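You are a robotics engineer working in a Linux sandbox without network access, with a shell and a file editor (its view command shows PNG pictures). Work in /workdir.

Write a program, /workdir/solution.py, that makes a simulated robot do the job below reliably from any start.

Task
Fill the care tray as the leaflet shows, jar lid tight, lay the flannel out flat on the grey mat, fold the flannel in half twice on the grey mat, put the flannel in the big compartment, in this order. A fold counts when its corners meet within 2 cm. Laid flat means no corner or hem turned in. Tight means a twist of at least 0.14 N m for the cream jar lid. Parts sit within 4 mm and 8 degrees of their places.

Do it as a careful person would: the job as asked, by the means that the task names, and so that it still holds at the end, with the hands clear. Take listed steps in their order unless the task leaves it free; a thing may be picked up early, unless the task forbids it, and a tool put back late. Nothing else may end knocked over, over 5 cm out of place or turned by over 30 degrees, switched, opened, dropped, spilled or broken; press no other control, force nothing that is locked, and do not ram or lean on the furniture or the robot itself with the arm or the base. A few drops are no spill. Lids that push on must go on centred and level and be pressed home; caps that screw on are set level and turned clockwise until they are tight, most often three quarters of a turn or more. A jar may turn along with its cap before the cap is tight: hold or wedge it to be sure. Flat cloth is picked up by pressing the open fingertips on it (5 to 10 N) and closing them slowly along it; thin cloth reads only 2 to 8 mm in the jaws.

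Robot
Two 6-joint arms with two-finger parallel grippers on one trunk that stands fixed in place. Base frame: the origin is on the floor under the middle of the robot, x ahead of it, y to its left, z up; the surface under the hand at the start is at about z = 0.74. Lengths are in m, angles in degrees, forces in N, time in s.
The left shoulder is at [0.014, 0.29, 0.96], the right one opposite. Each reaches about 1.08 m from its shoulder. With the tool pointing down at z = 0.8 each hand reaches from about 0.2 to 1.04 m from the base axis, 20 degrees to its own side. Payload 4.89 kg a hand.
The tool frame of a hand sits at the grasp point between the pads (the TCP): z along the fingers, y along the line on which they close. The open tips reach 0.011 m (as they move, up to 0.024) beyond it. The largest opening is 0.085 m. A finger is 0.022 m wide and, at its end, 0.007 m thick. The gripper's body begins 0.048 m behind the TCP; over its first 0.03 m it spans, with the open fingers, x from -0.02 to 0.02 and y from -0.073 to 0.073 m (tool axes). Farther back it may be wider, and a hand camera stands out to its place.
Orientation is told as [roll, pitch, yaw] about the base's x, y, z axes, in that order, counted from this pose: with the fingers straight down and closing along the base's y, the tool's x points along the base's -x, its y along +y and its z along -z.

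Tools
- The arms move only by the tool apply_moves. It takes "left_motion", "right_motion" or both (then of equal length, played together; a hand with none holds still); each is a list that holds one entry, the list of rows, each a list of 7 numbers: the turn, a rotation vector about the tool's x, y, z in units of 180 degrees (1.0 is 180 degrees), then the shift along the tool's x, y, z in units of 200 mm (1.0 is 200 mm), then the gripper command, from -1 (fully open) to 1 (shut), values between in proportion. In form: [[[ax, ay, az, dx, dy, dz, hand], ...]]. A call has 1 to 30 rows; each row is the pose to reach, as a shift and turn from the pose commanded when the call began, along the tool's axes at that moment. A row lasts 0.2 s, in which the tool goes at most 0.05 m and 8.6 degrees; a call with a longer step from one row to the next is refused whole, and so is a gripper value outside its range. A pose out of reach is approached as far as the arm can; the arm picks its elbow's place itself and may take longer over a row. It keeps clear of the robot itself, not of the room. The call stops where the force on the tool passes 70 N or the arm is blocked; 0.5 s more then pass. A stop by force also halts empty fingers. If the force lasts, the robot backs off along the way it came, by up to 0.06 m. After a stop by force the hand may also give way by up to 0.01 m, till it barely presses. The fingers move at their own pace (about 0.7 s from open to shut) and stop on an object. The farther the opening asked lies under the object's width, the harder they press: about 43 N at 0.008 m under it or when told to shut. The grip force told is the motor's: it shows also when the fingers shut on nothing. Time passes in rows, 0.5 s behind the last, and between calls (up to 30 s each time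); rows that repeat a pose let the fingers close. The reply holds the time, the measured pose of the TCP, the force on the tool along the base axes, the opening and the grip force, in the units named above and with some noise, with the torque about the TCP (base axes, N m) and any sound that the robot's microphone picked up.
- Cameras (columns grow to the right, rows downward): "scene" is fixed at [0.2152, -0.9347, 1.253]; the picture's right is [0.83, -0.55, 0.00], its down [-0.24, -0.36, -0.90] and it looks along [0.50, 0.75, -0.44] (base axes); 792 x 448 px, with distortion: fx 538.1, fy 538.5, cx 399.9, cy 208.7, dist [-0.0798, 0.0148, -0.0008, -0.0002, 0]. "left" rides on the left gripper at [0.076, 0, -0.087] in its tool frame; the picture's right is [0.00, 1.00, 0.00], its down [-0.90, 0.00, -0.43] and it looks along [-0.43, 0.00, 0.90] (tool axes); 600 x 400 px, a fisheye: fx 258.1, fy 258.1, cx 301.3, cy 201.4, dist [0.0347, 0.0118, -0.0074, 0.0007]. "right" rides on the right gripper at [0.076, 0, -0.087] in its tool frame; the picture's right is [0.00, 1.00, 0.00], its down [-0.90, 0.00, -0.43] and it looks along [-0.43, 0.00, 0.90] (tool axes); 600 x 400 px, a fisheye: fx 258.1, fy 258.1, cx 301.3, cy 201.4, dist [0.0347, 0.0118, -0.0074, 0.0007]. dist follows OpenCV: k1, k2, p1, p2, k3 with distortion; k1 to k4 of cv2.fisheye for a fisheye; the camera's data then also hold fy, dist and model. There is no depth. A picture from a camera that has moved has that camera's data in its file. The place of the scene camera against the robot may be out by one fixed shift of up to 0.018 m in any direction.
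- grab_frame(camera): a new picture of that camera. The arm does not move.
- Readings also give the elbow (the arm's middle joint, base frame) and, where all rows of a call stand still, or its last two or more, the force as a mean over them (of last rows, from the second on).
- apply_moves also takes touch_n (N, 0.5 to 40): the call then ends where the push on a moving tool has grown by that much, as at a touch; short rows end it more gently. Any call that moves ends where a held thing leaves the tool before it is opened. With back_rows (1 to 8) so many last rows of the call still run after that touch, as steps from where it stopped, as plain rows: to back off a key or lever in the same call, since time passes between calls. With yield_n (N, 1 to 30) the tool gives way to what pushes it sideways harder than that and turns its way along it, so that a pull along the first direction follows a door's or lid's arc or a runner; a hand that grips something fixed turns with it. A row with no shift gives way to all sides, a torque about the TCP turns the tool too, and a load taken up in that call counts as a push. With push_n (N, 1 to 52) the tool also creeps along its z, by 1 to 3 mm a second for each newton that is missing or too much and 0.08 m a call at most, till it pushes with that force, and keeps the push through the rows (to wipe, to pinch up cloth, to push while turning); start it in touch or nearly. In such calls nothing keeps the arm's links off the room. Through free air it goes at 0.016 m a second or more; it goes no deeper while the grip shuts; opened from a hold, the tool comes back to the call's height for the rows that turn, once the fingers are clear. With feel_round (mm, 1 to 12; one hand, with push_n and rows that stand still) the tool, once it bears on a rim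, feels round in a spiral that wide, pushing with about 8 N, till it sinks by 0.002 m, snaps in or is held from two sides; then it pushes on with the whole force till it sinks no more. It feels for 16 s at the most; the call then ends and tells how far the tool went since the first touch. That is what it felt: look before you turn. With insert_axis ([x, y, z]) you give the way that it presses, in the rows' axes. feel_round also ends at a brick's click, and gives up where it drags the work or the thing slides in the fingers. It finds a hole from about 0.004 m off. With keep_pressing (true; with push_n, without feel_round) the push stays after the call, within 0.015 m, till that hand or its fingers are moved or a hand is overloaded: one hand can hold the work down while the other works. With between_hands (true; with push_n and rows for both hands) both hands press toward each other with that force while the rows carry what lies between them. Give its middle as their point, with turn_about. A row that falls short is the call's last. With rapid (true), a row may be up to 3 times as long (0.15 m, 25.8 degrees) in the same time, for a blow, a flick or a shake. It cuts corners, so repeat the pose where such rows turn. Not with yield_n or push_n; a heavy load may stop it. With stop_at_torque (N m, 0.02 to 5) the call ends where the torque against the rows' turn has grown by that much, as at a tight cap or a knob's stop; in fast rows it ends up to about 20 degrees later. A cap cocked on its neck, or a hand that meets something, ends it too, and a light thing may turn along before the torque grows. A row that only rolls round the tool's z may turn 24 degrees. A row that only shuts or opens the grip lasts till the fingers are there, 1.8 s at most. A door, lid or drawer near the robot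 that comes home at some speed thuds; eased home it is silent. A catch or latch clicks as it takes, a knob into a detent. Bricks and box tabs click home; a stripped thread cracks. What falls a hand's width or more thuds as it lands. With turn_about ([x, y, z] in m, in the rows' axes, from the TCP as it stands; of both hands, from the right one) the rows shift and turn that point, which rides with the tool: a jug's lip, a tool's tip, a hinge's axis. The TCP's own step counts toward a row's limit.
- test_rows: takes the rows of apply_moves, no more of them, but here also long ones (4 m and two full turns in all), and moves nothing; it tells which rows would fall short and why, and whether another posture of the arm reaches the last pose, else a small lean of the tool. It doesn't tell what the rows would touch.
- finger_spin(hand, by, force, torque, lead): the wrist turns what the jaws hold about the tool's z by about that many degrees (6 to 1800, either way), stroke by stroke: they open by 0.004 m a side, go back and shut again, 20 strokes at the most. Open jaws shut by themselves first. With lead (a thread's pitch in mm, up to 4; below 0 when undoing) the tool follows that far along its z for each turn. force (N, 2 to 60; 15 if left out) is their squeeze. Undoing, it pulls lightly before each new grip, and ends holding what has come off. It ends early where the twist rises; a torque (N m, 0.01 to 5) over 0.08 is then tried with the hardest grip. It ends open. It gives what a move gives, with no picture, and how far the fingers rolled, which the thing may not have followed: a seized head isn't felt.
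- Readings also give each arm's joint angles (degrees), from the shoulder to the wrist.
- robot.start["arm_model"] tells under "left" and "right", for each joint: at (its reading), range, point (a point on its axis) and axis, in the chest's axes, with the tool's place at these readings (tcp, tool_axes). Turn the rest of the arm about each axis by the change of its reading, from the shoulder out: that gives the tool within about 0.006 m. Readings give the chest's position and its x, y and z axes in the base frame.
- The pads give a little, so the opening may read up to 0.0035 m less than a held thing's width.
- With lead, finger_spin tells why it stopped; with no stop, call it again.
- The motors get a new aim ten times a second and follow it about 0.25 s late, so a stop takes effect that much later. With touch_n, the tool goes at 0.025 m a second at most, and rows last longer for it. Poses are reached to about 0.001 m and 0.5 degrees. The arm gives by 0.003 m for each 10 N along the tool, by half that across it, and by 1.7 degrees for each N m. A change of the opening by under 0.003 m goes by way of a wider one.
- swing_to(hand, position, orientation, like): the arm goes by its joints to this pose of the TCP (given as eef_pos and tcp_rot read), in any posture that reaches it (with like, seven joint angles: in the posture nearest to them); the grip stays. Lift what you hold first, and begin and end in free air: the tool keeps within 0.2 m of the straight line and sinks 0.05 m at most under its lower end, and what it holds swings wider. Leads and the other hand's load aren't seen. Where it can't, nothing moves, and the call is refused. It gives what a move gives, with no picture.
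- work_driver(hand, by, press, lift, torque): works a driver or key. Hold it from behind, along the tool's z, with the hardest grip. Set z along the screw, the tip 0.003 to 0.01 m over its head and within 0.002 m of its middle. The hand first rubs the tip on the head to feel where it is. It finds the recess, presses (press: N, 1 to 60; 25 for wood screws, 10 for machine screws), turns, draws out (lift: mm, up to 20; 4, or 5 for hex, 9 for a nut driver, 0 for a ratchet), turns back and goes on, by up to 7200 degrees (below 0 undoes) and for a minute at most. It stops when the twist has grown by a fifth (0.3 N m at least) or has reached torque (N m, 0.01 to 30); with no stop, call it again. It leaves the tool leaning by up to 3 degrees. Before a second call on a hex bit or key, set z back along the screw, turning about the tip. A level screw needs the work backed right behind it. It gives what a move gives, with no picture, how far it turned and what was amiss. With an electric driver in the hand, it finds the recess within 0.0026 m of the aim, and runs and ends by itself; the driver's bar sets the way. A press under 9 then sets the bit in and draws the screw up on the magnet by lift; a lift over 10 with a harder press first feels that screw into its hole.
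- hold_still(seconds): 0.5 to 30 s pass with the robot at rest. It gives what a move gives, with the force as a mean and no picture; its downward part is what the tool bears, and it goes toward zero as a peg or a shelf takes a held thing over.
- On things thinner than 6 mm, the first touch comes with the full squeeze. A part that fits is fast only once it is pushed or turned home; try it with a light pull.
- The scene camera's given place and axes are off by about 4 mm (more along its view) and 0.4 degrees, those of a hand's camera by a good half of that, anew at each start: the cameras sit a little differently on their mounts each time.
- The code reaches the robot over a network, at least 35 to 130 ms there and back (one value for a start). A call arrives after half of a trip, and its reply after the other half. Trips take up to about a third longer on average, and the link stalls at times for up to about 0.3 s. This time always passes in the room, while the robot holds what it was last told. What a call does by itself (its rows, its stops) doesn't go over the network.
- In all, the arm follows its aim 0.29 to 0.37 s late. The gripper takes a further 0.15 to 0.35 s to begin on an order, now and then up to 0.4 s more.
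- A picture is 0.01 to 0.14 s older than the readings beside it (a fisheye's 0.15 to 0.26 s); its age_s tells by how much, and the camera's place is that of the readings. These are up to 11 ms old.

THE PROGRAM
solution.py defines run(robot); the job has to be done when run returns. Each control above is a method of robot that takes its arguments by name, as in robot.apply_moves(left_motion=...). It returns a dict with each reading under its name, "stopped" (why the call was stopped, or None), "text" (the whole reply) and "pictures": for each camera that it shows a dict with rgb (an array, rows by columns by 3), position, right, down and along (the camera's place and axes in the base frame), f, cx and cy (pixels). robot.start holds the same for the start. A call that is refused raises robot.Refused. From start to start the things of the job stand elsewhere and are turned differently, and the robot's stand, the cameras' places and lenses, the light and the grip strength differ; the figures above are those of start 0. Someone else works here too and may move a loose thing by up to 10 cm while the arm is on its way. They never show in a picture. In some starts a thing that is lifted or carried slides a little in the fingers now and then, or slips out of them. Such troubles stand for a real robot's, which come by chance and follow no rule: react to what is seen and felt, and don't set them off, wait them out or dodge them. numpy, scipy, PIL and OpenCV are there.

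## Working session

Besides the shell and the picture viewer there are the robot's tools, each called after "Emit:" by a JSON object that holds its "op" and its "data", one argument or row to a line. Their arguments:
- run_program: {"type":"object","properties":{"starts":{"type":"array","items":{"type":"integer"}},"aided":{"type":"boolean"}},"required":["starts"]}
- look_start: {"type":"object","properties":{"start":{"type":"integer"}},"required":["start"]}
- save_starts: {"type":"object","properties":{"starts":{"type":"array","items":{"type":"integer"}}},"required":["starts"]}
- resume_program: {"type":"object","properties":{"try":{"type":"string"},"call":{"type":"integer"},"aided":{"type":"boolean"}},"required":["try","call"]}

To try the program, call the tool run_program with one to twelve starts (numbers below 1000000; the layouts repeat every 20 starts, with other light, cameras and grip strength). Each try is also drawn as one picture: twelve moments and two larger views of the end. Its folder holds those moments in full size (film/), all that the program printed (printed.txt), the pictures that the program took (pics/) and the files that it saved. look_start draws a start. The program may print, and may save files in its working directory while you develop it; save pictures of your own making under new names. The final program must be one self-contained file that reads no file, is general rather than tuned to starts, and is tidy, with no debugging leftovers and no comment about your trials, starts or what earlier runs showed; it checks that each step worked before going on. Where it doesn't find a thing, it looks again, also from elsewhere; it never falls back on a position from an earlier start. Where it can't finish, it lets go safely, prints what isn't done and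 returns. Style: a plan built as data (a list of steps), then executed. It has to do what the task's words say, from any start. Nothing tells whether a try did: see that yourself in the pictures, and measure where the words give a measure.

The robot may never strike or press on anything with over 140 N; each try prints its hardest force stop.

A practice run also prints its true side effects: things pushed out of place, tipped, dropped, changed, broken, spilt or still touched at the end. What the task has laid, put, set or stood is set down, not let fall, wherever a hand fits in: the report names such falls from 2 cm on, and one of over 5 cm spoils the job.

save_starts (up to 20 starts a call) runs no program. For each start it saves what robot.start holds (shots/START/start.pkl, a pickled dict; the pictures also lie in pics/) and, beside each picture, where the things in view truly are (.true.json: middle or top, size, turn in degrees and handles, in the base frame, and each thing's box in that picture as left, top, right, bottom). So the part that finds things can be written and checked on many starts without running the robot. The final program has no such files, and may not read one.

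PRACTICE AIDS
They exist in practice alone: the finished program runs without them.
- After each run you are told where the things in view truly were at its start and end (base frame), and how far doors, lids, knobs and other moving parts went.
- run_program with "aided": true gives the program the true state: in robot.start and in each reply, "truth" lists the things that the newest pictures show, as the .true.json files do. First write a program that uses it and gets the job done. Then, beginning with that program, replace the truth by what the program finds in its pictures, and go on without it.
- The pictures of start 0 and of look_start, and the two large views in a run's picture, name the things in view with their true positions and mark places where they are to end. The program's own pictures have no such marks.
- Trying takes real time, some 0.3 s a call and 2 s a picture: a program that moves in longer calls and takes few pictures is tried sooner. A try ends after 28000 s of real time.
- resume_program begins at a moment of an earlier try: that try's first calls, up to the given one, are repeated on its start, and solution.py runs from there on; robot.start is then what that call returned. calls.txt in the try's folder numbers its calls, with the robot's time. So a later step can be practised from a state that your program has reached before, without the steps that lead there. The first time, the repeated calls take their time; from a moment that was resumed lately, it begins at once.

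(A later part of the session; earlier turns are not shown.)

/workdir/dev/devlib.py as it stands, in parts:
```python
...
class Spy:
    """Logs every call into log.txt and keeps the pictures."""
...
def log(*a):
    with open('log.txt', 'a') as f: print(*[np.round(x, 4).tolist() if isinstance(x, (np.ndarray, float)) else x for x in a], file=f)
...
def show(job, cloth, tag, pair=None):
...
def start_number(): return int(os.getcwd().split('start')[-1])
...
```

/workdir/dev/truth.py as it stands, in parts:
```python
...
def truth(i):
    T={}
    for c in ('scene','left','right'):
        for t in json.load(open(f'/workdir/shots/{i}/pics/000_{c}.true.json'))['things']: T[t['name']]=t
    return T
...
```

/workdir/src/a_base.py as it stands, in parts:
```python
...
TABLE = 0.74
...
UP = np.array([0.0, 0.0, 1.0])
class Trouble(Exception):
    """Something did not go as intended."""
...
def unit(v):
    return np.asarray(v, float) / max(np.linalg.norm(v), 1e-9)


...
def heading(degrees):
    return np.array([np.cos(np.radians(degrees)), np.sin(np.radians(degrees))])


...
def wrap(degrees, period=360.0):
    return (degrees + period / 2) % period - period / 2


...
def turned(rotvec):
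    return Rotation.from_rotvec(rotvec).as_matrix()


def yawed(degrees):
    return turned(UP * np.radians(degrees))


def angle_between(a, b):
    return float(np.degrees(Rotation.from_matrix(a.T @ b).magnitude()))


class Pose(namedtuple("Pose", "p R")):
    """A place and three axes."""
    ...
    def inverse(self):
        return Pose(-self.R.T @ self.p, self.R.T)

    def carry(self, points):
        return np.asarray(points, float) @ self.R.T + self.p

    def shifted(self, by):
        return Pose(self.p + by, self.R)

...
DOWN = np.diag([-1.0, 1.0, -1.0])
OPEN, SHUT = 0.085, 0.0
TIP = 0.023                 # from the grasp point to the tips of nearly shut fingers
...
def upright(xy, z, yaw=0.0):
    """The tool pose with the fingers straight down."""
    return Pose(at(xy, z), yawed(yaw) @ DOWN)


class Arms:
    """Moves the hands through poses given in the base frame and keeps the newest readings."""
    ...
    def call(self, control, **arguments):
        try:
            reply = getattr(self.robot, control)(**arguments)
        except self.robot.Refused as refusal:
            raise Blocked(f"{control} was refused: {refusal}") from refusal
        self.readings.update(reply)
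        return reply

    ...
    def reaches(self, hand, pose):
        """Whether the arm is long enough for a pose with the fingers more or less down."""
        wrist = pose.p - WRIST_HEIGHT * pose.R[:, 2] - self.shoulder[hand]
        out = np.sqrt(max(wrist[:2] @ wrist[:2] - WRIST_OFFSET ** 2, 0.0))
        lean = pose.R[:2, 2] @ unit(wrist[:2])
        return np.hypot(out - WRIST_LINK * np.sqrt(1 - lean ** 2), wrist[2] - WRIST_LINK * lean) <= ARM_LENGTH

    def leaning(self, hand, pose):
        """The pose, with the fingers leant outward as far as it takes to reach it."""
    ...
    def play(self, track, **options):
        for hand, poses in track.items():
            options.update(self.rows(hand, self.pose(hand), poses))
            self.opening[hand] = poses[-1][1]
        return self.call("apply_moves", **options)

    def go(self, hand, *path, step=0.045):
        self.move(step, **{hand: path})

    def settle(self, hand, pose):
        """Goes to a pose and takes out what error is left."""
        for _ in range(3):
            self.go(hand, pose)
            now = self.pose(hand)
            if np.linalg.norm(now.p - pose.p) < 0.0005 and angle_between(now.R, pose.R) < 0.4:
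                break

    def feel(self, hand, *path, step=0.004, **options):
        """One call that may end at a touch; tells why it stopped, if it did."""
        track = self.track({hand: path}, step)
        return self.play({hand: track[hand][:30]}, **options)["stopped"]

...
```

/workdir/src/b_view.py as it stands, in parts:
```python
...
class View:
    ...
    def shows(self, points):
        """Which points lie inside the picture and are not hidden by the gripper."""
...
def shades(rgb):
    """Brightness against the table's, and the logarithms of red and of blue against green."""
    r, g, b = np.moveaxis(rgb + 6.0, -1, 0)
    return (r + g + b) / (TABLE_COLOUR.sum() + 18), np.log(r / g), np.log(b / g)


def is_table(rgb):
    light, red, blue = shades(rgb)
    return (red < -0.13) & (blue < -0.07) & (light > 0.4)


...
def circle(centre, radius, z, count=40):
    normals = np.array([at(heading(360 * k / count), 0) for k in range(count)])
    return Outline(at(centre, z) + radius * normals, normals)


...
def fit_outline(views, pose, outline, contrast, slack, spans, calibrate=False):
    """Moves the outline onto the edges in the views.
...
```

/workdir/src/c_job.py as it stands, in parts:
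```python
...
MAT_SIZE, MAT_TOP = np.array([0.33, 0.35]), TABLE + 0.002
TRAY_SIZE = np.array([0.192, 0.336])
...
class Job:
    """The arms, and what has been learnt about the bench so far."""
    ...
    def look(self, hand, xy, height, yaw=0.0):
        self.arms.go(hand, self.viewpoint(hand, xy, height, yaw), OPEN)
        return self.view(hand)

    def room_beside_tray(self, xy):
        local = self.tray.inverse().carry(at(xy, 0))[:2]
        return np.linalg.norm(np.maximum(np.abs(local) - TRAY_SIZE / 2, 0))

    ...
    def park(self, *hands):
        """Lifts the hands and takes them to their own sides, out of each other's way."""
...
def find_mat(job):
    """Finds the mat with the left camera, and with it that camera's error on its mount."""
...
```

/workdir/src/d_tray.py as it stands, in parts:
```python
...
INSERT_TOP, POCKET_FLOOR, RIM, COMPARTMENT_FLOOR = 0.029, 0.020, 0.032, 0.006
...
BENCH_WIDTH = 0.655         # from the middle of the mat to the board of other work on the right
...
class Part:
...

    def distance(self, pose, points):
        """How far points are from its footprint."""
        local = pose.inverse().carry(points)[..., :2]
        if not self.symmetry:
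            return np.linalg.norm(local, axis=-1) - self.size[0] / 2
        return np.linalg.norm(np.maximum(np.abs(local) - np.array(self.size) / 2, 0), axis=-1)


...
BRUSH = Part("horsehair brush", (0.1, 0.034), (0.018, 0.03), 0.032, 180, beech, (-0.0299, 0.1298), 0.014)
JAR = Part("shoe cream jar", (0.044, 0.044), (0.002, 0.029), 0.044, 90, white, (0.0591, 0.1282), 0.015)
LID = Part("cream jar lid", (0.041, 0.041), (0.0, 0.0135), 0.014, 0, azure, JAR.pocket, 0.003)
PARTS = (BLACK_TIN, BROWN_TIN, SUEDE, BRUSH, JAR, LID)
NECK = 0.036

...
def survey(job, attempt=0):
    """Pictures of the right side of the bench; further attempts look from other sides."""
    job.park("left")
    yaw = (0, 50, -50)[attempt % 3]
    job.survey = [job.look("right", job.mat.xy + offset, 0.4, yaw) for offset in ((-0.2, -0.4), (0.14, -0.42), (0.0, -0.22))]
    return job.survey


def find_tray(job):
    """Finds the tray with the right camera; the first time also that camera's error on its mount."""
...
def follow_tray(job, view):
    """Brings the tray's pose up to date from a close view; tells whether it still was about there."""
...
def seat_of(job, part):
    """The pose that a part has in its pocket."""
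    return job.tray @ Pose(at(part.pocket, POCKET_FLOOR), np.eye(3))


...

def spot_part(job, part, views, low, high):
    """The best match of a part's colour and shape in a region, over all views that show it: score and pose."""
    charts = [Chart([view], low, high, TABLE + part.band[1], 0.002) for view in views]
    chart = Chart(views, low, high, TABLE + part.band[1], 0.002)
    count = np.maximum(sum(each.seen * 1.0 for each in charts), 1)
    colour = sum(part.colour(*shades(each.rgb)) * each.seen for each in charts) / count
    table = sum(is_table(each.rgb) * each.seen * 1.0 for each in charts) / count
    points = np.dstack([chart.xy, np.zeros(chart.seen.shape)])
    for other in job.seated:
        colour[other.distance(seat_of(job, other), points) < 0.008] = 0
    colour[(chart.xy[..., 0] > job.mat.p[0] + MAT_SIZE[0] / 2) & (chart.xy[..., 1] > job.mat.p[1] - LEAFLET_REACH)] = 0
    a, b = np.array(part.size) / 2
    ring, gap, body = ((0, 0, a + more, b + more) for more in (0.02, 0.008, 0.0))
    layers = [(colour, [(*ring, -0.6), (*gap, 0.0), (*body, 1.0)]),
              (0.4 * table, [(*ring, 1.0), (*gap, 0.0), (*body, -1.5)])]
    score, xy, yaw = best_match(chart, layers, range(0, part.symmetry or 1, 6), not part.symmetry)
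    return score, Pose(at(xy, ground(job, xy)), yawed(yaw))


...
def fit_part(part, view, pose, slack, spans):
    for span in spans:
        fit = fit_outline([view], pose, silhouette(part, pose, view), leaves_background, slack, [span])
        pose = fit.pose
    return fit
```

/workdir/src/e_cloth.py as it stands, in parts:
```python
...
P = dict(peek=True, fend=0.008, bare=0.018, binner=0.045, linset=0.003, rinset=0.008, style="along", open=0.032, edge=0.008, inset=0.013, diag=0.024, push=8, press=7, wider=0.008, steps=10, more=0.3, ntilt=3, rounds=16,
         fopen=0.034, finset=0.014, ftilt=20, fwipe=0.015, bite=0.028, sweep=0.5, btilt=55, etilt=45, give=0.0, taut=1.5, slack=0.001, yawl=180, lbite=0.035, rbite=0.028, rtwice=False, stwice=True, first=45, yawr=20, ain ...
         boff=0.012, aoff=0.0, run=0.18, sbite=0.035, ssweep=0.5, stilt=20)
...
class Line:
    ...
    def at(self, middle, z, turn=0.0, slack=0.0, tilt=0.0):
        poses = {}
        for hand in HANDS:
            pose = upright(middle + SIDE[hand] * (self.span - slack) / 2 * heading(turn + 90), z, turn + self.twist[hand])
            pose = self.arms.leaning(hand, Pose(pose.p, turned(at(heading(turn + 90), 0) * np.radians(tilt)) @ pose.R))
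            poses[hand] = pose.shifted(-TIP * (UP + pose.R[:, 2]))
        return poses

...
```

View /workdir/view/a.png

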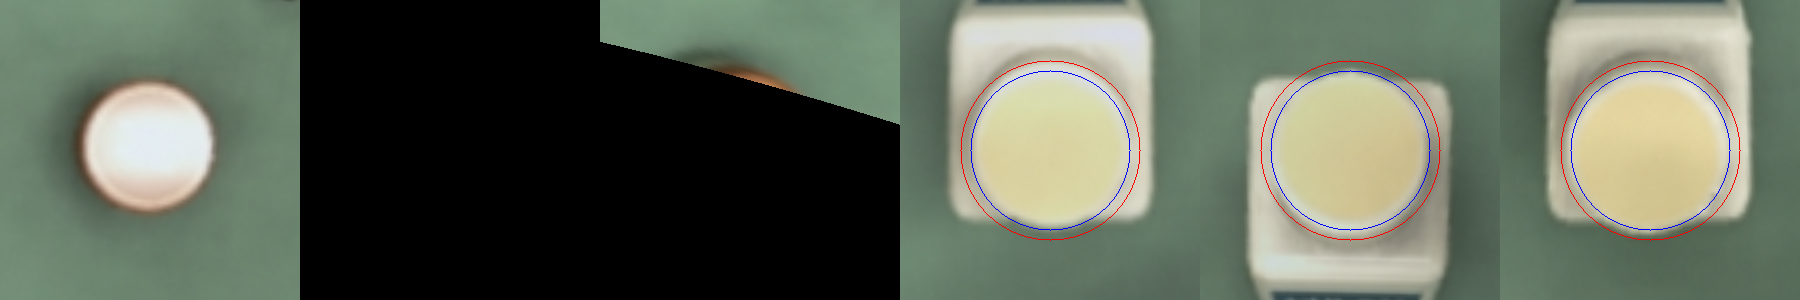

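```bash
cd /workdir && python3 - <<'E'
s=open('/workdir/src/d_tray.py').read()
s=s.replace("(0.002, 0.029), 0.044,","(0.006, 0.034), 0.044,").replace("NECK = 0.036","CREAM = circle((0.0, 0.0), 0.0152, JAR.height)")
s=s.replace('''    yaw = (0, 50, -50)[attempt % 3]
    job.survey = [job.look("right", job.mat.xy + offset, 0.4, yaw) for offset in ((-0.2, -0.4), (0.14, -0.42), (0.0, -0.22))]
''','''    yaw, shift = ((0, 0.0), (60, 0.06), (-60, -0.06))[attempt % 3]
    offsets = np.array([(-0.06, -0.2), (-0.22, -0.42), (-0.02, -0.45), (0.17, -0.4)]) + (0, shift)
    job.survey = [job.look("right", job.mat.xy + offset, 0.4, yaw) for offset in offsets]
''')
s=s.replace('''def spot_part(job, part, views, low, high):''','''def spot_part(job, part, views, low, high, in_tray=True):''')
s=s.replace('''    count = np.maximum(sum(each.seen * 1.0 for each in charts), 1)
    colour = sum(part.colour(*shades(each.rgb)) * each.seen for each in charts) / count
    table = sum(is_table(each.rgb) * each.seen * 1.0 for each in charts) / count
''','''    colour = np.max([part.colour(*shades(each.rgb)) * each.seen * 1.0 for each in charts], 0)
    table = np.max([is_table(each.rgb) * each.seen * 1.0 for each in charts], 0)
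''')
s=s.replace('''    for other in job.seated:
        colour[other.distance(seat_of(job, other), points) < 0.008] = 0
''','''    for other in job.seated:
        colour[other.distance(seat_of(job, other), points) < 0.008] = 0
    if not in_tray:
        colour[job.room_beside_tray(chart.xy) == 0] = 0
''').replace('''    points = np.dstack([chart.xy, np.zeros(chart.seen.shape)])
''','').replace("seat_of(job, other), points)","seat_of(job, other), chart.xy)")
s=s.replace('''    def distance(self, pose, points):
        """How far points are from its footprint."""
        local = pose.inverse().carry(points)[..., :2]
''','''    def distance(self, pose, xy):
        """How far places are from its footprint."""
        local = (xy - pose.xy) @ yawed(pose.yaw)[:2, :2]
''')
s+='''

def spot_on_bench(job, part, views, in_tray=False):
    return spot_part(job, part, views, job.mat.xy + (-0.48, -BENCH_WIDTH), job.mat.xy + (0.5, 0.15), in_tray)


def note_places(job):
    """Notes where the newest survey shows the parts that are still to be put in."""
    for part in PARTS:
        score, pose = spot_on_bench(job, part, job.survey)
        job.places[part] = pose if score > 0.8 and part not in job.seated else None


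def search(job, part):
    """Looks over the bench, from more and more sides, until the part shows."""
    views = []
    for attempt in range(3):
        views += survey(job, attempt)
        note_places(job)
        for in_tray in (False, True)[:attempt + 1]:
            score, pose = spot_on_bench(job, part, views, in_tray)
            log('SEARCH', part.name, attempt, in_tray, score, pose.p)
            if score > (0.6 if attempt else 0.8):
                return pose
    raise Trouble(f"the {part.name} is not to be seen")


# ---------------------------------------------------------------- moving the parts

HOVER = 0.04                # from the fingertips to the top of a part while it is looked at
SPARE = 0.014               # by so much the jaws are wider than a part on the way down


def tip_length(opening):
    return TIP - 0.056 + np.sqrt(0.057 ** 2 - (opening / 2 - 0.006) ** 2)


def jaw_width(part, pose, tool):
    """The part's width along the line on which the fingers close."""
    return part.size[int(abs(pose.R[:, 1] @ tool.R[:, 1]) > 0.7)]


def clearance(job, part, tool, width):
    """How much room the fingers have beside the tray and the other parts."""
    fingers = tool.carry([(x, side * (width + SPARE) / 2 + side * y, 0.015)
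                          for x in (-0.011, 0, 0.011) for y in (0.0, 0.01) for side in (-1, 1)])[:, :2]
    others = {**job.places, **{other: seat_of(job, other) for other in job.seated}}
    gaps = [other.distance(pose, fingers).min() for other, pose in others.items()
            if pose is not None and other is not part and (other, part) != (JAR, LID)]
    if job.room_beside_tray(tool.xy) > 0:
        gaps += [job.room_beside_tray(fingers).min(), fingers[:, 1].min() - job.mat.p[1] + BENCH_WIDTH + 0.005]
    return min(gaps + [0.02])


def rate(job, part, pose, tool, yaw):
    """The lower, the better a tool pose suits for holding the part there."""
    if not job.arms.reaches("right", tool.shifted(0.09 * UP)) or abs(tool.yaw) > 135:
        return np.inf
    room = clearance(job, part, tool, jaw_width(part, pose, tool))
    return angle_between(tool.R, upright(tool.xy, 0, tool.yaw).R) / 8 + abs(tool.yaw - yaw) / 90 - room / 0.004 + 10 * (room < 0.002)


def choose_grip(job, part, pose, yaw):
    """The tool pose for taking a part: clear of its neighbours, and pitched only as far as the reach asks for."""
    turns = range(0, 360, 15 if not part.symmetry else 180 if max(part.size) > OPEN else 90)
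    grips = []
    for turn in turns:
        for pitch in np.radians(np.arange(-36, 37, 3)):
            axes = yawed(turn + (pose.yaw if part.symmetry else 0)) @ turned((0, pitch, 0)) @ DOWN
            tips = pose.p + UP * (part.grip_height + 0.008 * abs(np.sin(pitch)))
            grips.append(Pose(tips - tip_length(jaw_width(part, pose, Pose(tips, axes))) * axes[:, 2], axes))
    grip = min(grips, key=lambda tool: rate(job, part, pose, tool, yaw))
    if rate(job, part, pose, grip, yaw) == np.inf:
        raise Trouble(f"the {part.name} is out of reach")
    return grip


def travel(job, goal, z, *more, step=0.045):
    """Takes the right hand to a pose by way of a level path at least that high."""
    arms = job.arms
    now = arms.pose("right")
    z = max(z, min(now.p[2], goal.p[2]))
    over = [arms.leaning("right", Pose(at(pose.xy, max(z, pose.p[2])), pose.R)) for pose in (now, goal)]
    arms.go("right", *over, goal, *more, step=step)


def sight(job, part):
    """Hovers over the part until it shows where it was thought to be; gives its pose and the grip for it."""
    arms = job.arms
    pose = job.places.get(part)
    for _ in range(6):
        pose = pose or search(job, part)
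        grip = choose_grip(job, part, pose, arms.pose("right").yaw / 2)
        travel(job, grip.shifted(UP * (part.height - part.grip_height + HOVER)), 0.86, OPEN)
        view = job.view("right")
        score, rough = spot_part(job, part, [view], pose.xy - 0.13, pose.xy + 0.13, job.room_beside_tray(pose.xy) == 0)
        fit = fit_part(part, view, rough, (0.01, 0.01, 0, 0, 0, 0.2 * bool(part.symmetry)), (0.006, 0.003, 0.002))
        log('SIGHT', part.name, score, fit.support, fit.pose.p, fit.pose.yaw, err(job, part, fit.pose))
        if score < 0.45 or fit.support < 0.3:
            pose = None
            continue
        moved, pose = np.linalg.norm(fit.pose.xy - pose.xy), fit.pose
        job.places[part] = pose
        if moved < 0.012:
            return pose, choose_grip(job, part, pose, grip.yaw)
    raise Trouble(f"the {part.name} does not show clearly")


def holds(job, width):
    return job.arms.opening["right"] == SHUT and abs(job.arms.width("right") - width + 0.0015) < 0.0035


def take(job, part):
    """Picks the part up; gives its pose in the tool's frame."""
    arms = job.arms
    pose, grip = sight(job, part)
    width = jaw_width(part, pose, grip)
    above = grip.shifted(UP * (part.height - part.grip_height + 0.012))
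    arms.go("right", width + SPARE, above, above, step=0.02)
    touched = arms.feel("right", grip, touch_n=6)
    if touched and arms.pose("right").p[2] > grip.p[2] + 0.004:
        raise Trouble(f"the fingers met something on their way down to the {part.name}")
    arms.go("right", SHUT)
    if not holds(job, width):
        raise Trouble(f"the {part.name} was not caught")
    held = arms.pose("right").inverse() @ pose
    return Pose(held.p * (1, 0, 1), grip.R.T @ pose.R)


def choose_release(job, part, held, seat):
    """The tool pose that brings the held part to its seat, in the best of the turns that look the same."""
    tools = [seat @ Pose(np.zeros(3), yawed(turn)) @ held.inverse() for turn in range(0, 360, part.symmetry or 15)]
    yaw = job.arms.pose("right").yaw
    return min(tools, key=lambda tool: rate(job, part, tool @ held, tool, yaw))


def see_held(job, part, held, view):
    """The part's pose in the tool's frame as the hand camera shows it: it may have slid or swung between the pads."""
    tool = job.arms.pose("right")
    sideways = abs(held.R[1, 0]) > 0.7 or not part.symmetry
    frame = held if part.symmetry else Pose(held.p, turned((0, np.arctan2(-held.R[0, 2], -held.R[2, 2]), 0)) @ DOWN)
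    slack = (0, 0.003, 0.003, 0.03, 0, 0) if part.symmetry and sideways else (0.003, 0, 0.003, 0, 0.03, 0)
    fit = fit_part(part, view, tool @ frame, slack, (0.005, 0.003, 0.002))
    log('HELD', part.name, fit.support, 'expected', err(job, part, tool @ held), 'seen', err(job, part, fit.pose), (tool @ held).inverse().carry(fit.pose.p))
    return tool.inverse() @ fit.pose if fit.support > 0.6 and P.get('see_held') else held


def carry_over(job, part, held, seat, depth):
    """Brings the held part just over its seat; gives the tool pose at which it will sit there."""
    arms = job.arms
    width = jaw_width(part, held, Pose(np.zeros(3), np.eye(3)))
    tallest = max([job.tray.p[2] + POCKET_FLOOR + other.height for other in job.seated] + [TABLE + JAR.height])
    for _ in range(3):
        release = choose_release(job, part, held, seat())
        hover = release.shifted(UP * max(depth + 0.012, tallest + 0.008 - seat().p[2]))
        travel(job, hover, hover.p[2] + 0.004, step=0.03)
        if not holds(job, width):
            raise Trouble(f"the {part.name} slipped out of the fingers")
        view = job.view("right")
        held = see_held(job, part, held, view)
        if follow_tray(job, view):
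            return choose_release(job, part, held, seat())
        find_tray(job)
    raise Trouble("the care tray does not stay in place")


def release(job):
    arms = job.arms
    arms.go("right", min(arms.width("right") + 0.009, OPEN))
    arms.go("right", arms.pose("right").shifted(0.035 * UP), step=0.015)


def put_in(job, part, held):
    """Lowers the held part into its pocket, feeling for it if it lands on the rim."""
    arms = job.arms
    depth = INSERT_TOP - POCKET_FLOOR
    seated = carry_over(job, part, held, lambda: seat_of(job, part), depth)
    arms.settle("right", seated.shifted(UP * (depth + 0.005)))
    arms.feel("right", seated.shifted(-0.002 * UP), step=0.002, touch_n=4)
    high = arms.pose("right").p[2] - seated.p[2]
    log('PUT', part.name, high)
    if high > 0.005:
        down = -arms.pose("right").R[2]
        arms.play({"right": [(arms.pose("right"), SHUT)] * 3}, push_n=8, feel_round=5, insert_axis=[*map(float, down)])
    release(job)


def see_seated(job, part):
    """The part's pose in its seat's frame as seen from straight above, or None where it does not show."""
    arms, seat = job.arms, seat_of(job, part)
    yaw = arms.pose("right").yaw
    travel(job, arms.leaning("right", upright(seat.xy + 0.045 * heading(yaw), seat.p[2] + part.height + 0.06, yaw)), 0, OPEN)
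    view = job.view("right")
    follow_tray(job, view)
    seat = seat_of(job, part)
    fit = fit_part(part, view, seat, (0.004, 0.004, 0.006, 0, 0, 0.1 * bool(part.symmetry)), (0.005, 0.003, 0.002))
    log('SEATED', part.name, fit.support, (seat.inverse() @ fit.pose).p, (seat.inverse() @ fit.pose).yaw, err(job, part, seat))
    job.places[part] = fit.pose if fit.support > 0.4 else None
    return seat.inverse() @ fit.pose if fit.support > 0.4 else None


def set_aside(job, part):
    """After a mishap: sets the part down where it came from, if it is still held, and lifts the hand."""
    arms = job.arms
    if arms.opening["right"] == SHUT and arms.width("right") > 0.01 and job.places.get(part) is not None:
        now = arms.pose("right")
        above = Pose(at(job.places[part].xy, min(now.p[2], job.places[part].p[2] + 0.055)), now.R)
        travel(job, above, now.p[2])
        arms.feel("right", above.shifted(-0.06 * UP), touch_n=4)
    release(job)


def seat_part(job, part):
    for _ in range(4):
        try:
            put_in(job, part, take(job, part))
            job.seated.append(part)
            offset = see_seated(job, part)
            if P.get('trust') or offset and np.linalg.norm(offset.xy) < 0.0035 and offset.p[2] < 0.004 and abs(offset.yaw) < 7:
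                job.places[part] = None
                return
            job.seated.remove(part)
        except Trouble as trouble:
            log('TROUBLE', trouble)
            set_aside(job, part)
    raise Trouble(f"the {part.name} does not sit in its pocket")


def yellower_inside(outside, inside):
    return (inside - outside) @ np.array([0.5, 0.5, -1.0], np.float32)


def see_neck(job):
    """The jar's pose in the tray's frame, going by the cream in its neck."""
    arms, seat = job.arms, seat_of(job, JAR)
    yaw = np.clip(arms.pose("right").yaw, -90, 90)
    travel(job, arms.leaning("right", upright(seat.xy + 0.045 * heading(yaw), seat.p[2] + JAR.height + 0.06, yaw)), 0.86, OPEN)
    view = job.view("right")
    follow_tray(job, view)
    fit = fit_outline([view], seat_of(job, JAR), CREAM, yellower_inside, (0.003, 0.003, 0, 0, 0, 0), (0.004, 0.002))
    log('NECK', fit.support, err(job, JAR, fit.pose))
    return job.tray.inverse() @ (fit.pose if fit.support > 0.6 else seat_of(job, JAR))


def screw_lid(job):
    arms = job.arms
    jar = see_neck(job)
    held = take(job, LID)
    on_neck = carry_over(job, LID, held, lambda: (job.tray @ jar).shifted(UP * (JAR.height - 0.004)), 0.004)
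    arms.settle("right", on_neck.shifted(0.009 * UP))
    arms.feel("right", on_neck.shifted(-0.008 * UP), step=0.0015, touch_n=3)
    log('LID', arms.pose("right").p[2] - on_neck.p[2]); job.view("right"); log(job.arms.robot.truth[LID.name])
    now = arms.pose("right")
    if angle_between(now.R, upright(now.xy, 0, now.yaw).R) > 2:
        level = upright((now @ held).xy, (now @ held).p[2] + LID.grip_height + tip_length(LID.size[0]), now.yaw)
        arms.go("right", LID.size[0] + 0.01, level, step=0.005)
    for _ in range(3):
        reply = arms.call("finger_spin", hand="right", by=720, force=P['spinf'], torque=P['torque'], lead=P['lead'])
        arms.opening["right"] = arms.width("right")
        log(reply["text"][:400]); job.view("right"); log(job.arms.robot.truth[LID.name], job.arms.robot.truth[JAR.name], job.arms.robot.truth['care tray'])
        if reply["stopped"] or "torque" in reply["text"]:
            break
    release(job)


# ---------------------------------------------------------------- sliding the tray

def slide_tray(job, goal):
    """Slides the tray to a place by the wall of the big compartment that faces most along the way."""
    arms, tray = job.arms, job.tray
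    way = at(goal - tray.xy, 0)
    half = TRAY_SIZE / 2 - 0.003
    walls = [((0.0, -half[1], 0.0), 0), ((half[0], -0.01, 0.0), 90), ((-half[0], -0.01, 0.0), 90)]
    place, turn = max(walls, key=lambda wall: abs(heading(tray.yaw + wall[1] + 90) @ unit(way[:2])) + wall[0][0] * tray.R[1, 0])
    grip = upright(tray.carry(place), tray.p[2] + RIM - 0.016 + TIP, wrap(tray.yaw + turn, 180))
    grip = arms.leaning("right", grip)
    job.park("left")
    travel(job, grip.shifted(0.028 * UP), 0.87, 0.026)
    if not arms.feel("right", grip, touch_n=6):
        arms.go("right", SHUT)
        if arms.width("right") > 0.002:
            arms.go("right", grip.shifted(way), step=0.008)
    arms.go("right", 0.02)
    arms.go("right", arms.pose("right").shifted(0.05 * UP), step=0.015)
    find_tray(job)


def tray_overlap(job):
    """How far the tray reaches to the left of the line that leaves the hands room on the mat."""
    corners = job.tray.carry([(x * TRAY_SIZE[0] / 2, y * TRAY_SIZE[1] / 2, 0) for x in (-1, 1) for y in (-1, 1)])
    return corners[:, 1].max() - (job.mat.p[1] - MAT_SIZE[1] / 2)


def clear_mat(job):
    """Slides the tray off the mat, if it stands on it."""
    for _ in range(3):
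        if tray_overlap(job) < 0.005:
            return
        slide_tray(job, job.tray.xy - (0, tray_overlap(job) + 0.015))
    raise Trouble("the care tray still stands on the grey mat")
'''
open('/workdir/src/d_tray.py','w').write(s)
s=open('/workdir/src/c_job.py').read()
s=s.replace('''        local = self.tray.inverse().carry(at(xy, 0))[:2]
        return np.linalg.norm(np.maximum(np.abs(local) - TRAY_SIZE / 2, 0))''','''        local = (xy - self.tray.xy) @ yawed(self.tray.yaw)[:2, :2]
        return np.linalg.norm(np.maximum(np.abs(local) - TRAY_SIZE / 2, 0), axis=-1)''')
open('/workdir/src/c_job.py','w').write(s)
E
cat >> dev/devlib.py <<'E'
def err(job, part, pose):
    t = job.arms.robot.truth.get(part.name)
    if not t: return ''
    e = (pose.carry((0, 0, part.height / 2)) - t['centre']) * 1e3
    return 'ERR %s yaw %.0f tilt %s' % (np.round(e @ yawed(job.arms.pose('right').yaw), 1).tolist(), wrap(pose.yaw - t['yaw'], part.symmetry) if part.symmetry else 0, t['tilt'])
E
cat > dev/t10.py <<'E'
def run(robot):
    robot = Spy(robot); job = Job(Arms(robot)); n = start_number()
    P.update(trust=True, spinf=20, torque=(0.18, 0.25)[n % 2], lead=(2, 3)[n // 2 % 2])
    try:
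        find_mat(job); log('mat', job.mat.p, job.mat.yaw, job.mount_error['left'])
        find_tray(job); note_places(job)
        for part in PARTS[:5]: seat_part(job, part)
        screw_lid(job)
        clear_mat(job)
        job.look("right", job.tray.xy, 0.3); job.park("right")
    except Trouble as e: print('TROUBLE', e); log('TROUBLE', e)
E
dev/mk t10
```

```text
(no output)
```

Emit:
{"op": "run_program", "data": {
  "starts": [41,42,43,47,52,55],
  "aided": true
}}

```text
start 41: the program ran to its end; ended at 239 s after 116 calls; force stops 0; side effects: none; picture: runs/028_start41/film.png
truly, at the start (base frame, m): care tray middle [0.606, -0.196, 0.756], turned -88.0 degrees; black polish tin middle [0.585, -0.341, 0.751], turned -90.0 degrees; brown polish tin middle [0.746, -0.432, 0.751], turned 10.0 degrees; suede block middle [0.607, -0.442, 0.753], turned -165.0 degrees; horsehair brush middle [0.704, -0.35, 0.756], turned -16.0 degrees; shoe cream jar middle [0.825, -0.324, 0.762], turned 128.0 degrees; cream jar lid middle [0.521, -0.509, 0.747], turned -135.0 degrees; flannel middle [0.676, 0.332, 0.758], its own corners [[0.576, 0.344, 0.741], [0.675, 0.302, 0.741], [0.76, 0.264, 0.744], [0.683, 0.407, 0.741]], 25% lying open; grey mat top [0.678, 0.095, 0.742], turned -90.0 degrees; big compartment top [0.534, -0.199, 0.746], turned -88.0 degrees; heel trim middle [0.651, -0.603, 0.756], turned -90.0 degrees; heel lift middle [0.735, -0.603, 0.752], turned -90.0 degrees; leaflet middle [0.947, 0.12, 0.873], turned -90.0 degrees; heel tip middle [0.819, -0.603, 0.758], turned -90.0 degrees; heel block middle [0.567, -0.603, 0.754], turned -90.0 degrees; drying sachet middle [0.806, 0.525, 0.748], turned -90.0 degrees
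truly, at the end (base frame, m): care tray middle [0.612, -0.183, 0.756], turned -94.0 degrees; black polish tin middle [0.676, -0.13, 0.771], turned -95.0 degrees; brown polish tin middle [0.668, -0.243, 0.771], turned 6.0 degrees; suede block middle [0.672, -0.187, 0.773], turned -94.0 degrees; horsehair brush middle [0.745, -0.161, 0.776], turned -94.0 degrees; shoe cream jar middle [0.735, -0.251, 0.782], turned 86.0 degrees; cream jar lid middle [0.735, -0.251, 0.801], turned 27.0 degrees; flannel middle [0.676, 0.332, 0.758], its own corners [[0.576, 0.344, 0.741], [0.675, 0.302, 0.741], [0.76, 0.264, 0.744], [0.683, 0.407, 0.741]], 25% lying open; grey mat top [0.678, 0.095, 0.742], turned -90.0 degrees; big compartment top [0.54, -0.178, 0.746], turned -94.0 degrees; right blue pump middle [0.629, 0.637, 0.781], turned -180.0 degrees; heel block middle [0.567, -0.603, 0.754], turned -90.0 degrees; left blue pump middle [0.718, 0.637, 0.781], turned -180.0 degrees; heel trim middle [0.651, -0.603, 0.756], turned -90.0 degrees; steel shank middle [0.618, -0.681, 0.772], turned -90.0 degrees; pulp toe form middle [0.806, 0.616, 0.755], turned -180.0 degrees

start 42: the program ran to its end; ended at 370 s after 177 calls; force stops 0; side effects: none; picture: runs/028_start42/film.png
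truly, at the start (base frame, m): care tray middle [0.616, -0.1, 0.758], turned 161.0 degrees; black polish tin middle [0.573, -0.377, 0.751], turned 146.0 degrees; brown polish tin middle [0.844, -0.252, 0.751], turned 104.0 degrees; suede block middle [0.763, -0.36, 0.753], turned 151.0 degrees; horsehair brush middle [0.439, -0.371, 0.756], turned 132.0 degrees; shoe cream jar middle [0.774, -0.455, 0.762], turned -128.0 degrees; cream jar lid middle [0.693, -0.52, 0.747], turned 81.0 degrees; flannel middle [0.685, 0.362, 0.759], its own corners [[0.592, 0.398, 0.741], [0.68, 0.335, 0.741], [0.771, 0.292, 0.741], [0.693, 0.435, 0.741]], 23% lying open; grey mat top [0.678, 0.095, 0.742], turned -90.0 degrees; big compartment top [0.64, -0.032, 0.748], turned 161.0 degrees; heel trim middle [0.651, -0.603, 0.756], turned -90.0 degrees; drying sachet middle [0.806, 0.525, 0.748], turned -90.0 degrees; heel lift middle [0.735, -0.603, 0.752], turned -90.0 degrees; heel block middle [0.567, -0.603, 0.754], turned -90.0 degrees; leaflet middle [0.947, 0.12, 0.873], turned -90.0 degrees; heel tip middle [0.819, -0.603, 0.758], turned -90.0 degrees
truly, at the end (base frame, m): care tray middle [0.62, -0.287, 0.756], turned 160.0 degrees; black polish tin middle [0.654, -0.361, 0.771], turned 140.0 degrees; brown polish tin middle [0.549, -0.324, 0.771], turned 63.0 degrees; suede block middle [0.6, -0.343, 0.773], turned 159.0 degrees; horsehair brush middle [0.603, -0.419, 0.776], turned 159.0 degrees; shoe cream jar middle [0.52, -0.386, 0.782], turned -110.0 degrees; cream jar lid middle [0.52, -0.386, 0.801], turned -157.0 degrees; flannel middle [0.685, 0.362, 0.759], its own corners [[0.592, 0.398, 0.741], [0.68, 0.335, 0.741], [0.771, 0.292, 0.741], [0.693,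 0.435, 0.741]], 23% lying open; grey mat top [0.678, 0.095, 0.742], turned -90.0 degrees; big compartment top [0.645, -0.219, 0.746], turned 160.0 degrees; right blue pump middle [0.629, 0.636, 0.781], turned 180.0 degrees; heel block middle [0.567, -0.603, 0.754], turned -90.0 degrees; left blue pump middle [0.718, 0.636, 0.781], turned 180.0 degrees; heel trim middle [0.651, -0.603, 0.756], turned -90.0 degrees; steel shank middle [0.617, -0.681, 0.772], turned -90.0 degrees; pulp toe form middle [0.806, 0.616, 0.755], turned -180.0 degrees

start 43: the program ran to its end; ended at 222 s after 119 calls; force stops 0; side effects: none; picture: runs/028_start43/film.png
truly, at the start (base frame, m): care tray middle [0.682, -0.304, 0.756], turned -89.0 degrees; black polish tin middle [0.433, -0.412, 0.751], turned 48.0 degrees; brown polish tin middle [0.594, -0.578, 0.751], turned -95.0 degrees; suede block middle [0.701, -0.591, 0.753], turned 53.0 degrees; horsehair brush middle [0.735, -0.507, 0.756], turned -15.0 degrees; shoe cream jar middle [0.985, -0.354, 0.762], turned 102.0 degrees; cream jar lid middle [0.845, -0.573, 0.747], turned -156.0 degrees; flannel middle [0.737, 0.224, 0.757], its own corners [[0.638, 0.228, 0.744], [0.723, 0.189, 0.741], [0.832, 0.16, 0.743], [0.72, 0.274, 0.741]], 25% lying open; grey mat top [0.728, -0.005, 0.742], turned -90.0 degrees; big compartment top [0.61, -0.305, 0.746], turned -89.0 degrees; heel block middle [0.617, -0.703, 0.754], turned -90.0 degrees; heel trim middle [0.701, -0.703, 0.756], turned -90.0 degrees
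truly, at the end (base frame, m): care tray middle [0.688, -0.289, 0.756], turned -96.0 degrees; black polish tin middle [0.752, -0.239, 0.771], turned 42.0 degrees; brown polish tin middle [0.742, -0.349, 0.771], turned -101.0 degrees; suede block middle [0.747, -0.295, 0.773], turned 84.0 degrees; horsehair brush middle [0.822, -0.272, 0.776], turned -96.0 degrees; shoe cream jar middle [0.81, -0.361, 0.782], turned 173.0 degrees; cream jar lid middle [0.81, -0.361, 0.801], turned 17.0 degrees; flannel middle [0.737, 0.224, 0.757], its own corners [[0.638, 0.228, 0.744], [0.723, 0.189, 0.741], [0.832, 0.16, 0.743], [0.72, 0.274, 0.741]], 25% lying open; grey mat top [0.728, -0.005, 0.742], turned -90.0 degrees; big compartment top [0.617, -0.282, 0.746], turned -96.0 degrees; right blue pump middle [0.679, 0.537, 0.781], turned -180.0 degrees; heel block middle [0.617, -0.703, 0.754], turned -90.0 degrees; left blue pump middle [0.768, 0.537, 0.781], turned -180.0 degrees; heel trim middle [0.701, -0.703, 0.756], turned -90.0 degrees; steel shank middle [0.668, -0.781, 0.772], turned -90.0 degrees

start 47: the program ran to its end; ended at 195 s after 120 calls; force stops 0; side effects: none; picture: runs/028_start47/film.png
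truly, at the start (base frame, m): care tray middle [0.727, -0.146, 0.757], turned 92.0 degrees; black polish tin middle [0.62, -0.344, 0.751], turned -111.0 degrees; brown polish tin middle [0.7, -0.468, 0.751], turned 133.0 degrees; suede block middle [0.858, -0.414, 0.753], turned 148.0 degrees; horsehair brush middle [0.727, -0.334, 0.756], turned -111.0 degrees; shoe cream jar middle [0.792, -0.475, 0.762], turned -89.0 degrees; cream jar lid middle [0.984, -0.24, 0.747], turned 120.0 degrees; flannel middle [0.827, 0.333, 0.757], its own corners [[0.725, 0.353, 0.742], [0.824, 0.304, 0.741], [0.917, 0.271, 0.741], [0.828, 0.426, 0.744]], 24% lying open; grey mat top [0.778, 0.095, 0.742], turned -90.0 degrees; big compartment top [0.799, -0.144, 0.747], turned 92.0 degrees; heel block middle [0.667, -0.603, 0.754], turned -90.0 degrees
truly, at the end (base frame, m): care tray middle [0.728, -0.146, 0.757], turned 92.0 degrees; black polish tin middle [0.67, -0.204, 0.772], turned -109.0 degrees; brown polish tin middle [0.667, -0.092, 0.773], turned 134.0 degrees; suede block middle [0.668, -0.149, 0.774], turned 91.0 degrees; horsehair brush middle [0.599, -0.18, 0.777], turned -89.0 degrees; shoe cream jar middle [0.598, -0.091, 0.784], turned 2.0 degrees; cream jar lid middle [1.016, -0.327, 0.747], turned 114.0 degrees; flannel middle [0.827, 0.333, 0.757], its own corners [[0.725, 0.353, 0.742], [0.824, 0.304, 0.741], [0.917, 0.271, 0.741], [0.828, 0.426, 0.744]], 24% lying open; grey mat top [0.778, 0.095, 0.742], turned -90.0 degrees; big compartment top [0.799, -0.144, 0.747], turned 92.0 degrees; right blue pump middle [0.729, 0.636, 0.781], turned 180.0 degrees; heel tip middle [0.919, -0.603, 0.758], turned -90.0 degrees; leaflet middle [1.047, 0.12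, 0.873], turned -90.0 degrees; heel lift middle [0.835, -0.603, 0.752], turned -90.0 degrees; heel trim middle [0.751, -0.603, 0.756], turned -90.0 degrees; left blue pump middle [0.818, 0.636, 0.781], turned 180.0 degrees
TROUBLE the cream jar lid was not caught

start 52: the program ran to its end; ended at 235 s after 118 calls; force stops 0; side effects: none; picture: runs/028_start52/film.png
truly, at the start (base frame, m): care tray middle [0.798, -0.205, 0.756], turned -90.0 degrees; black polish tin middle [0.767, -0.367, 0.751], turned 158.0 degrees; brown polish tin middle [0.521, -0.3, 0.751], turned 127.0 degrees; suede block middle [0.988, -0.432, 0.753], turned 141.0 degrees; horsehair brush middle [0.594, -0.516, 0.756], turned -163.0 degrees; shoe cream jar middle [0.878, -0.42, 0.762], turned -119.0 degrees; cream jar lid middle [0.93, -0.504, 0.747], turned -144.0 degrees; flannel middle [0.772, 0.358, 0.758], its own corners [[0.678, 0.367, 0.741], [0.777, 0.324, 0.741], [0.867, 0.305, 0.741], [0.765, 0.423, 0.742]], 26% lying open; grey mat top [0.778, 0.095, 0.742], turned -90.0 degrees; big compartment top [0.726, -0.205, 0.746], turned -90.0 degrees; heel block middle [0.667, -0.603, 0.754], turned -90.0 degrees; steel shank middle [0.717, -0.681, 0.772], turned -90.0 degrees
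truly, at the end (base frame, m): care tray middle [0.804, -0.193, 0.756], turned -95.0 degrees; black polish tin middle [0.868, -0.144, 0.771], turned 154.0 degrees; brown polish tin middle [0.858, -0.255, 0.771], turned 122.0 degrees; suede block middle [0.864, -0.199, 0.773], turned 85.0 degrees; horsehair brush middle [0.936, -0.176, 0.776], turned -95.0 degrees; shoe cream jar middle [0.926, -0.264, 0.782], turned -96.0 degrees; cream jar lid middle [0.926, -0.264, 0.801], turned 30.0 degrees; flannel middle [0.772, 0.358, 0.758], its own corners [[0.678, 0.367, 0.741], [0.777, 0.324, 0.741], [0.867, 0.305, 0.741], [0.765, 0.423, 0.742]], 26% lying open; grey mat top [0.778, 0.095, 0.742], turned -90.0 degrees; big compartment top [0.733, -0.186, 0.746], turned -95.0 degrees; right blue pump middle [0.729, 0.636, 0.781], turned 180.0 degrees; heel block middle [0.667, -0.603, 0.754], turned -90.0 degrees; left blue pump middle [0.818, 0.636, 0.781], turned 180.0 degrees; heel trim middle [0.751, -0.603, 0.756], turned -90.0 degrees

start 55: the program ran to its end; ended at 233 s after 119 calls; force stops 0; side effects: ct cap on the floor; picture: runs/028_start55/film.png
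truly, at the start (base frame, m): care tray middle [0.704, -0.166, 0.756], turned -91.0 degrees; black polish tin middle [0.621, -0.421, 0.751], turned -35.0 degrees; brown polish tin middle [0.346, -0.307, 0.751], turned -13.0 degrees; suede block middle [0.809, -0.439, 0.753], turned -7.0 degrees; horsehair brush middle [0.422, -0.202, 0.756], turned 56.0 degrees; shoe cream jar middle [0.686, -0.311, 0.762], turned 42.0 degrees; cream jar lid middle [0.472, -0.299, 0.747], turned 64.0 degrees; flannel middle [0.693, 0.438, 0.757], its own corners [[0.594, 0.443, 0.742], [0.685, 0.391, 0.741], [0.789, 0.386, 0.741], [0.716, 0.522, 0.741]], 27% lying open; grey mat top [0.678, 0.145, 0.742], turned -90.0 degrees; big compartment top [0.632, -0.165, 0.746], turned -91.0 degrees; heel trim middle [0.651, -0.553, 0.756], turned -90.0 degrees; heel lift middle [0.735, -0.553, 0.752], turned -90.0 degrees; heel block middle [0.567, -0.553, 0.754], turned -90.0 degrees; heel tip middle [0.819, -0.553, 0.758], turned -90.0 degrees; steel shank middle [0.618, -0.631, 0.772], turned -90.0 degrees; cork filler middle [0.743, -0.631, 0.755], turned -90.0 degrees
truly, at the end (base frame, m): care tray middle [0.716, -0.15, 0.756], turned -98.0 degrees; brown polish tin middle [0.767, -0.212, 0.771], turned -22.0 degrees; suede block middle [0.774, -0.158, 0.773], turned -99.0 degrees; horsehair brush middle [0.852, -0.136, 0.776], turned 81.0 degrees; shoe cream jar middle [0.834, -0.226, 0.782], turned -8.0 degrees; cream jar lid middle [-0.208, -0.14, 0.021], turned -50.0 degrees; flannel middle [0.693, 0.438, 0.757], its own corners [[0.594, 0.443, 0.742], [0.685, 0.391, 0.741], [0.789, 0.386, 0.741], [0.716, 0.522, 0.741]], 27% lying open; grey mat top [0.678, 0.145, 0.742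], turned -90.0 degrees; big compartment top [0.644, -0.139, 0.746], turned -98.0 degrees; heel block middle [0.567, -0.553, 0.754], turned -90.0 degrees; left blue pump middle [0.718, 0.687, 0.781], turned -180.0 degrees; heel trim middle [0.651, -0.553, 0.756], turned -90.0 degrees; steel shank middle [0.618, -0.631, 0.772], turned -90.0 degrees; pulp toe form middle [0.806, 0.666, 0.755], turned -180.0 degrees; drying sachet middle [0.806, 0.575, 0.748], turned -90.0 degrees; heel lift middle [0.735, -0.553, 0.752], turned -90.0 degrees
```

```bash
cd /workdir; for s in 41 55; do echo == $s; sed -n '/^NECK/,$p' runs/028_start$s/log.txt | sed "s/'size': [^]]*\], //g; s/, 'foot_top_z[^}]*}/}/g; s/'name': //g; s/FL \[.*//" | cut -c1-420 | head -42 | grep -v '^clock\|^left_\|^right_\|^chest'; done
```

```text
== 41
NECK 0.35 ERR [1.1, 1.5, 0.3] yaw 0 tilt 0
#100 apply t=164  r [0.5202, -0.5077, 0.8171] [-0.2, 0.1, -44.7] F[-0.1, 0.7, 0.4] w0.0850
#101 pic right 
SIGHT cream jar lid 1.394 0.8 [0.522, -0.5083, 0.74] 0.0 ERR [0.2, 1.2, 0.0] yaw 0 tilt 0
#102 apply t=167  r [0.5221, -0.5076, 0.7881] [0.3, 0.0, -45.2] F[0.3, 0.0, 0.4] w0.0551
#103 apply t=169 {'touch_n': 6} r [0.522, -0.5075, 0.7644] [-0.3, -0.4, -45.2] F[1.4, -0.1, 0.1] w0.0551
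#104 apply t=171  r [0.5219, -0.5074, 0.7643] [-0.3, -0.2, -45.2] F[0.9, 0.3, -0.3] w0.0408
#105 apply t=175  r [0.7352, -0.2497, 0.8416] [0.6, -0.6, -57.6] F[0.2, 0.7, 0.0] w0.0408
#106 pic right 
HELD cream jar lid 0.35 expected ERR [0.1, -0.3, 0.3] yaw 0 tilt 1 seen ERR [1.2, -0.3, -2.8] yaw 0 tilt 1 [0.0008, -0.0008, -0.0031]
FOLLOW [0.0001, 0.0002, 0.0001] 0.8776
#107 apply t=176  r [0.7361, -0.2507, 0.8333] [0.1, -0.1, -58.2] F[0.2, 0.1, 0.1] w0.0408
#108 apply t=179 {'touch_n': 3} r [0.7358, -0.2509, 0.8232] [0.0, -0.2, -58.1] F[-0.5, 0.6, 1.3] w0.0408 stopped in row 11 (right hand): touch
LID -0.0013
#109 pic right 
{'cream jar lid', 'centre': [0.736, -0.251, 0.806], 'yaw': -148.0, 'tilt': 0}
#110 finge t=232 {'hand': 'right', 'by': 720, 'force': 20, 'torque': 0.25, 'lead': 2} r [0.7352, -0.2508, 0.8207] [-0.3, -0.9, -18.4] F[-0.5, -0.1, 0.3] w0.0610 fingers rolled: 552.0 strokes: 6 stopped: the twist at the wrist rose to the torque asked for
#111 pic right 
{'cream jar lid', 'centre': [0.735, -0.251, 0.801], 'yaw': 27.0, 'tilt': 0} {'shoe cream jar', 'centre': [0.735, -0.251, 0.782], 'yaw': 86.0, 'tilt': 0} {'care tray', 'centre': [0.612, -0.183, 0.756], 'yaw': -94.0, 'tilt': 0}
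#112 apply t=233  r [0.7352, -0.2508, 0.8207] [-0.3, -0.9, -18.4] F[-0.1, -0.5, -0.5] w0.0705
#113 apply t=235  r [0.7353, -0.2511, 0.8559] [-0.3, -0.9, -18.4] F[-0.6, 0.7, -1.4] w0.0705
#114 apply t=237  r [0.6446, -0.1954, 0.9525] [-0.1, 0.0, 0.0] F[-0.4, -0.2, -0.6] w0.0851
#115 pic right 
#116 apply t=239  r [0.4789, -0.3862, 1.02] [0.0, -0.2, 0.0] F[-1.0, -0.3, -0.5] w0.0851
== 55
NECK 0.4 ERR [0.9, -0.1, 0.0] yaw 0 tilt 0
#101 apply t=180  r [0.4685, -0.2993, 0.8172] [-0.1, 0.0, -44.9] F[-0.3, 0.4, -0.6] w0.0852
#102 pic right 
SIGHT cream jar lid 1.391 0.95 [0.4726, -0.2992, 0.74] 0.0 ERR [0.5, 0.3, 0.0] yaw 0 tilt 0
#103 apply t=182  r [0.4739, -0.2996, 0.7878] [-0.1, 0.0, -44.9] F[0.7, 0.3, -0.3] w0.0552
#104 apply t=184 {'touch_n': 6} r [0.472, -0.2994, 0.7649] [-0.1, 0.0, -44.9] F[-0.2, -0.8, 0.3] w0.0552
#105 apply t=186  r [0.4721, -0.2994, 0.765] [-0.1, 0.0, -44.9] F[-0.3, -0.6, -0.3] w0.0407
#106 apply t=190  r [0.8342, -0.2268, 0.8428] [0.3, -0.8, -60.4] F[0.4, 1.0, -0.2] w0.0400
#107 pic right 
HELD cream jar lid 0.45 expected ERR [12.1, 2.9, -40.2] yaw 0 tilt 35 seen ERR [8.3, 2.9, -44.3] yaw 0 tilt 35 [-0.0027, 0.0027, -0.004]
FOLLOW [-0.0002, 0.0004, 0.0003] 0.88
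#108 apply t=191  r [0.835, -0.2254, 0.8332] [0.4, -0.3, -59.8] F[-0.5, 0.5, -0.2] w0.0400
#109 apply t=192  r [0.8351, -0.2263, 0.8344] [0.4, -0.3, -59.8] F[0.1, -0.8, 0.1] w0.0400
#110 apply t=193  r [0.8349, -0.2257, 0.8343] [0.3, -0.8, -60.4] F[0.5, 0.3, -0.3] w0.0400
#111 apply t=195 {'touch_n': 3} r [0.8357, -0.2254, 0.8242] [0.3, -0.7, -60.3] F[-0.7, -0.2, 1.0] w0.0406 stopped in row 10 (right hand): touch
LID -0.0008
#112 pic right 
{'cream jar lid', 'centre': [0.827, -0.217, 0.847], 'yaw': 38.0, 'tilt': 35}
#113 finge t=225 {'hand': 'right', 'by': 720, 'force': 20, 'torque': 0.25, 'lead': 3} r [0.8355, -0.225, 0.8278] [-0.2, -0.4, 20.5] F[0.3, 0.4, -0.2] w0.0003 heard: thud, thud fingers rolled: 91.0 strokes: 3 stopped: the grip shut on nothing
#114 pic right 
{'cream jar lid', 'centre': [-0.208, -0.14, 0.021], 'yaw': -50.0, 'tilt': 90} {'shoe cream jar', 'centre': [0.835, -0.228, 0.782], 'yaw': -8.0, 'tilt': 0} {'care tray', 'centre': [0.716, -0.15, 0.756], 'yaw': -98.0, 'tilt': 0}
#115 apply t=226  r [0.8356, -0.2251, 0.8281] [-0.2, -0.4, 20.5] F[-0.8, 0.8, 1.0] w0.0101
#116 apply t=228  r [0.8352, -0.2251, 0.8628] [-0.2, -0.5, 20.5] F[-0.5, 0.9, 0.3] w0.0101
#117 apply t=230  r [0.7443, -0.166, 0.9539] [-0.1, 0.1, 0.1] F[0.7, -0.4, 0.3] w0.0847
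#118 pic right 
#119 apply t=233  r [0.4802, -0.3344, 1.0197] [0.0, 0.0, 0.1] F[-0.9, 0.0, 0.3] w0.0847
```

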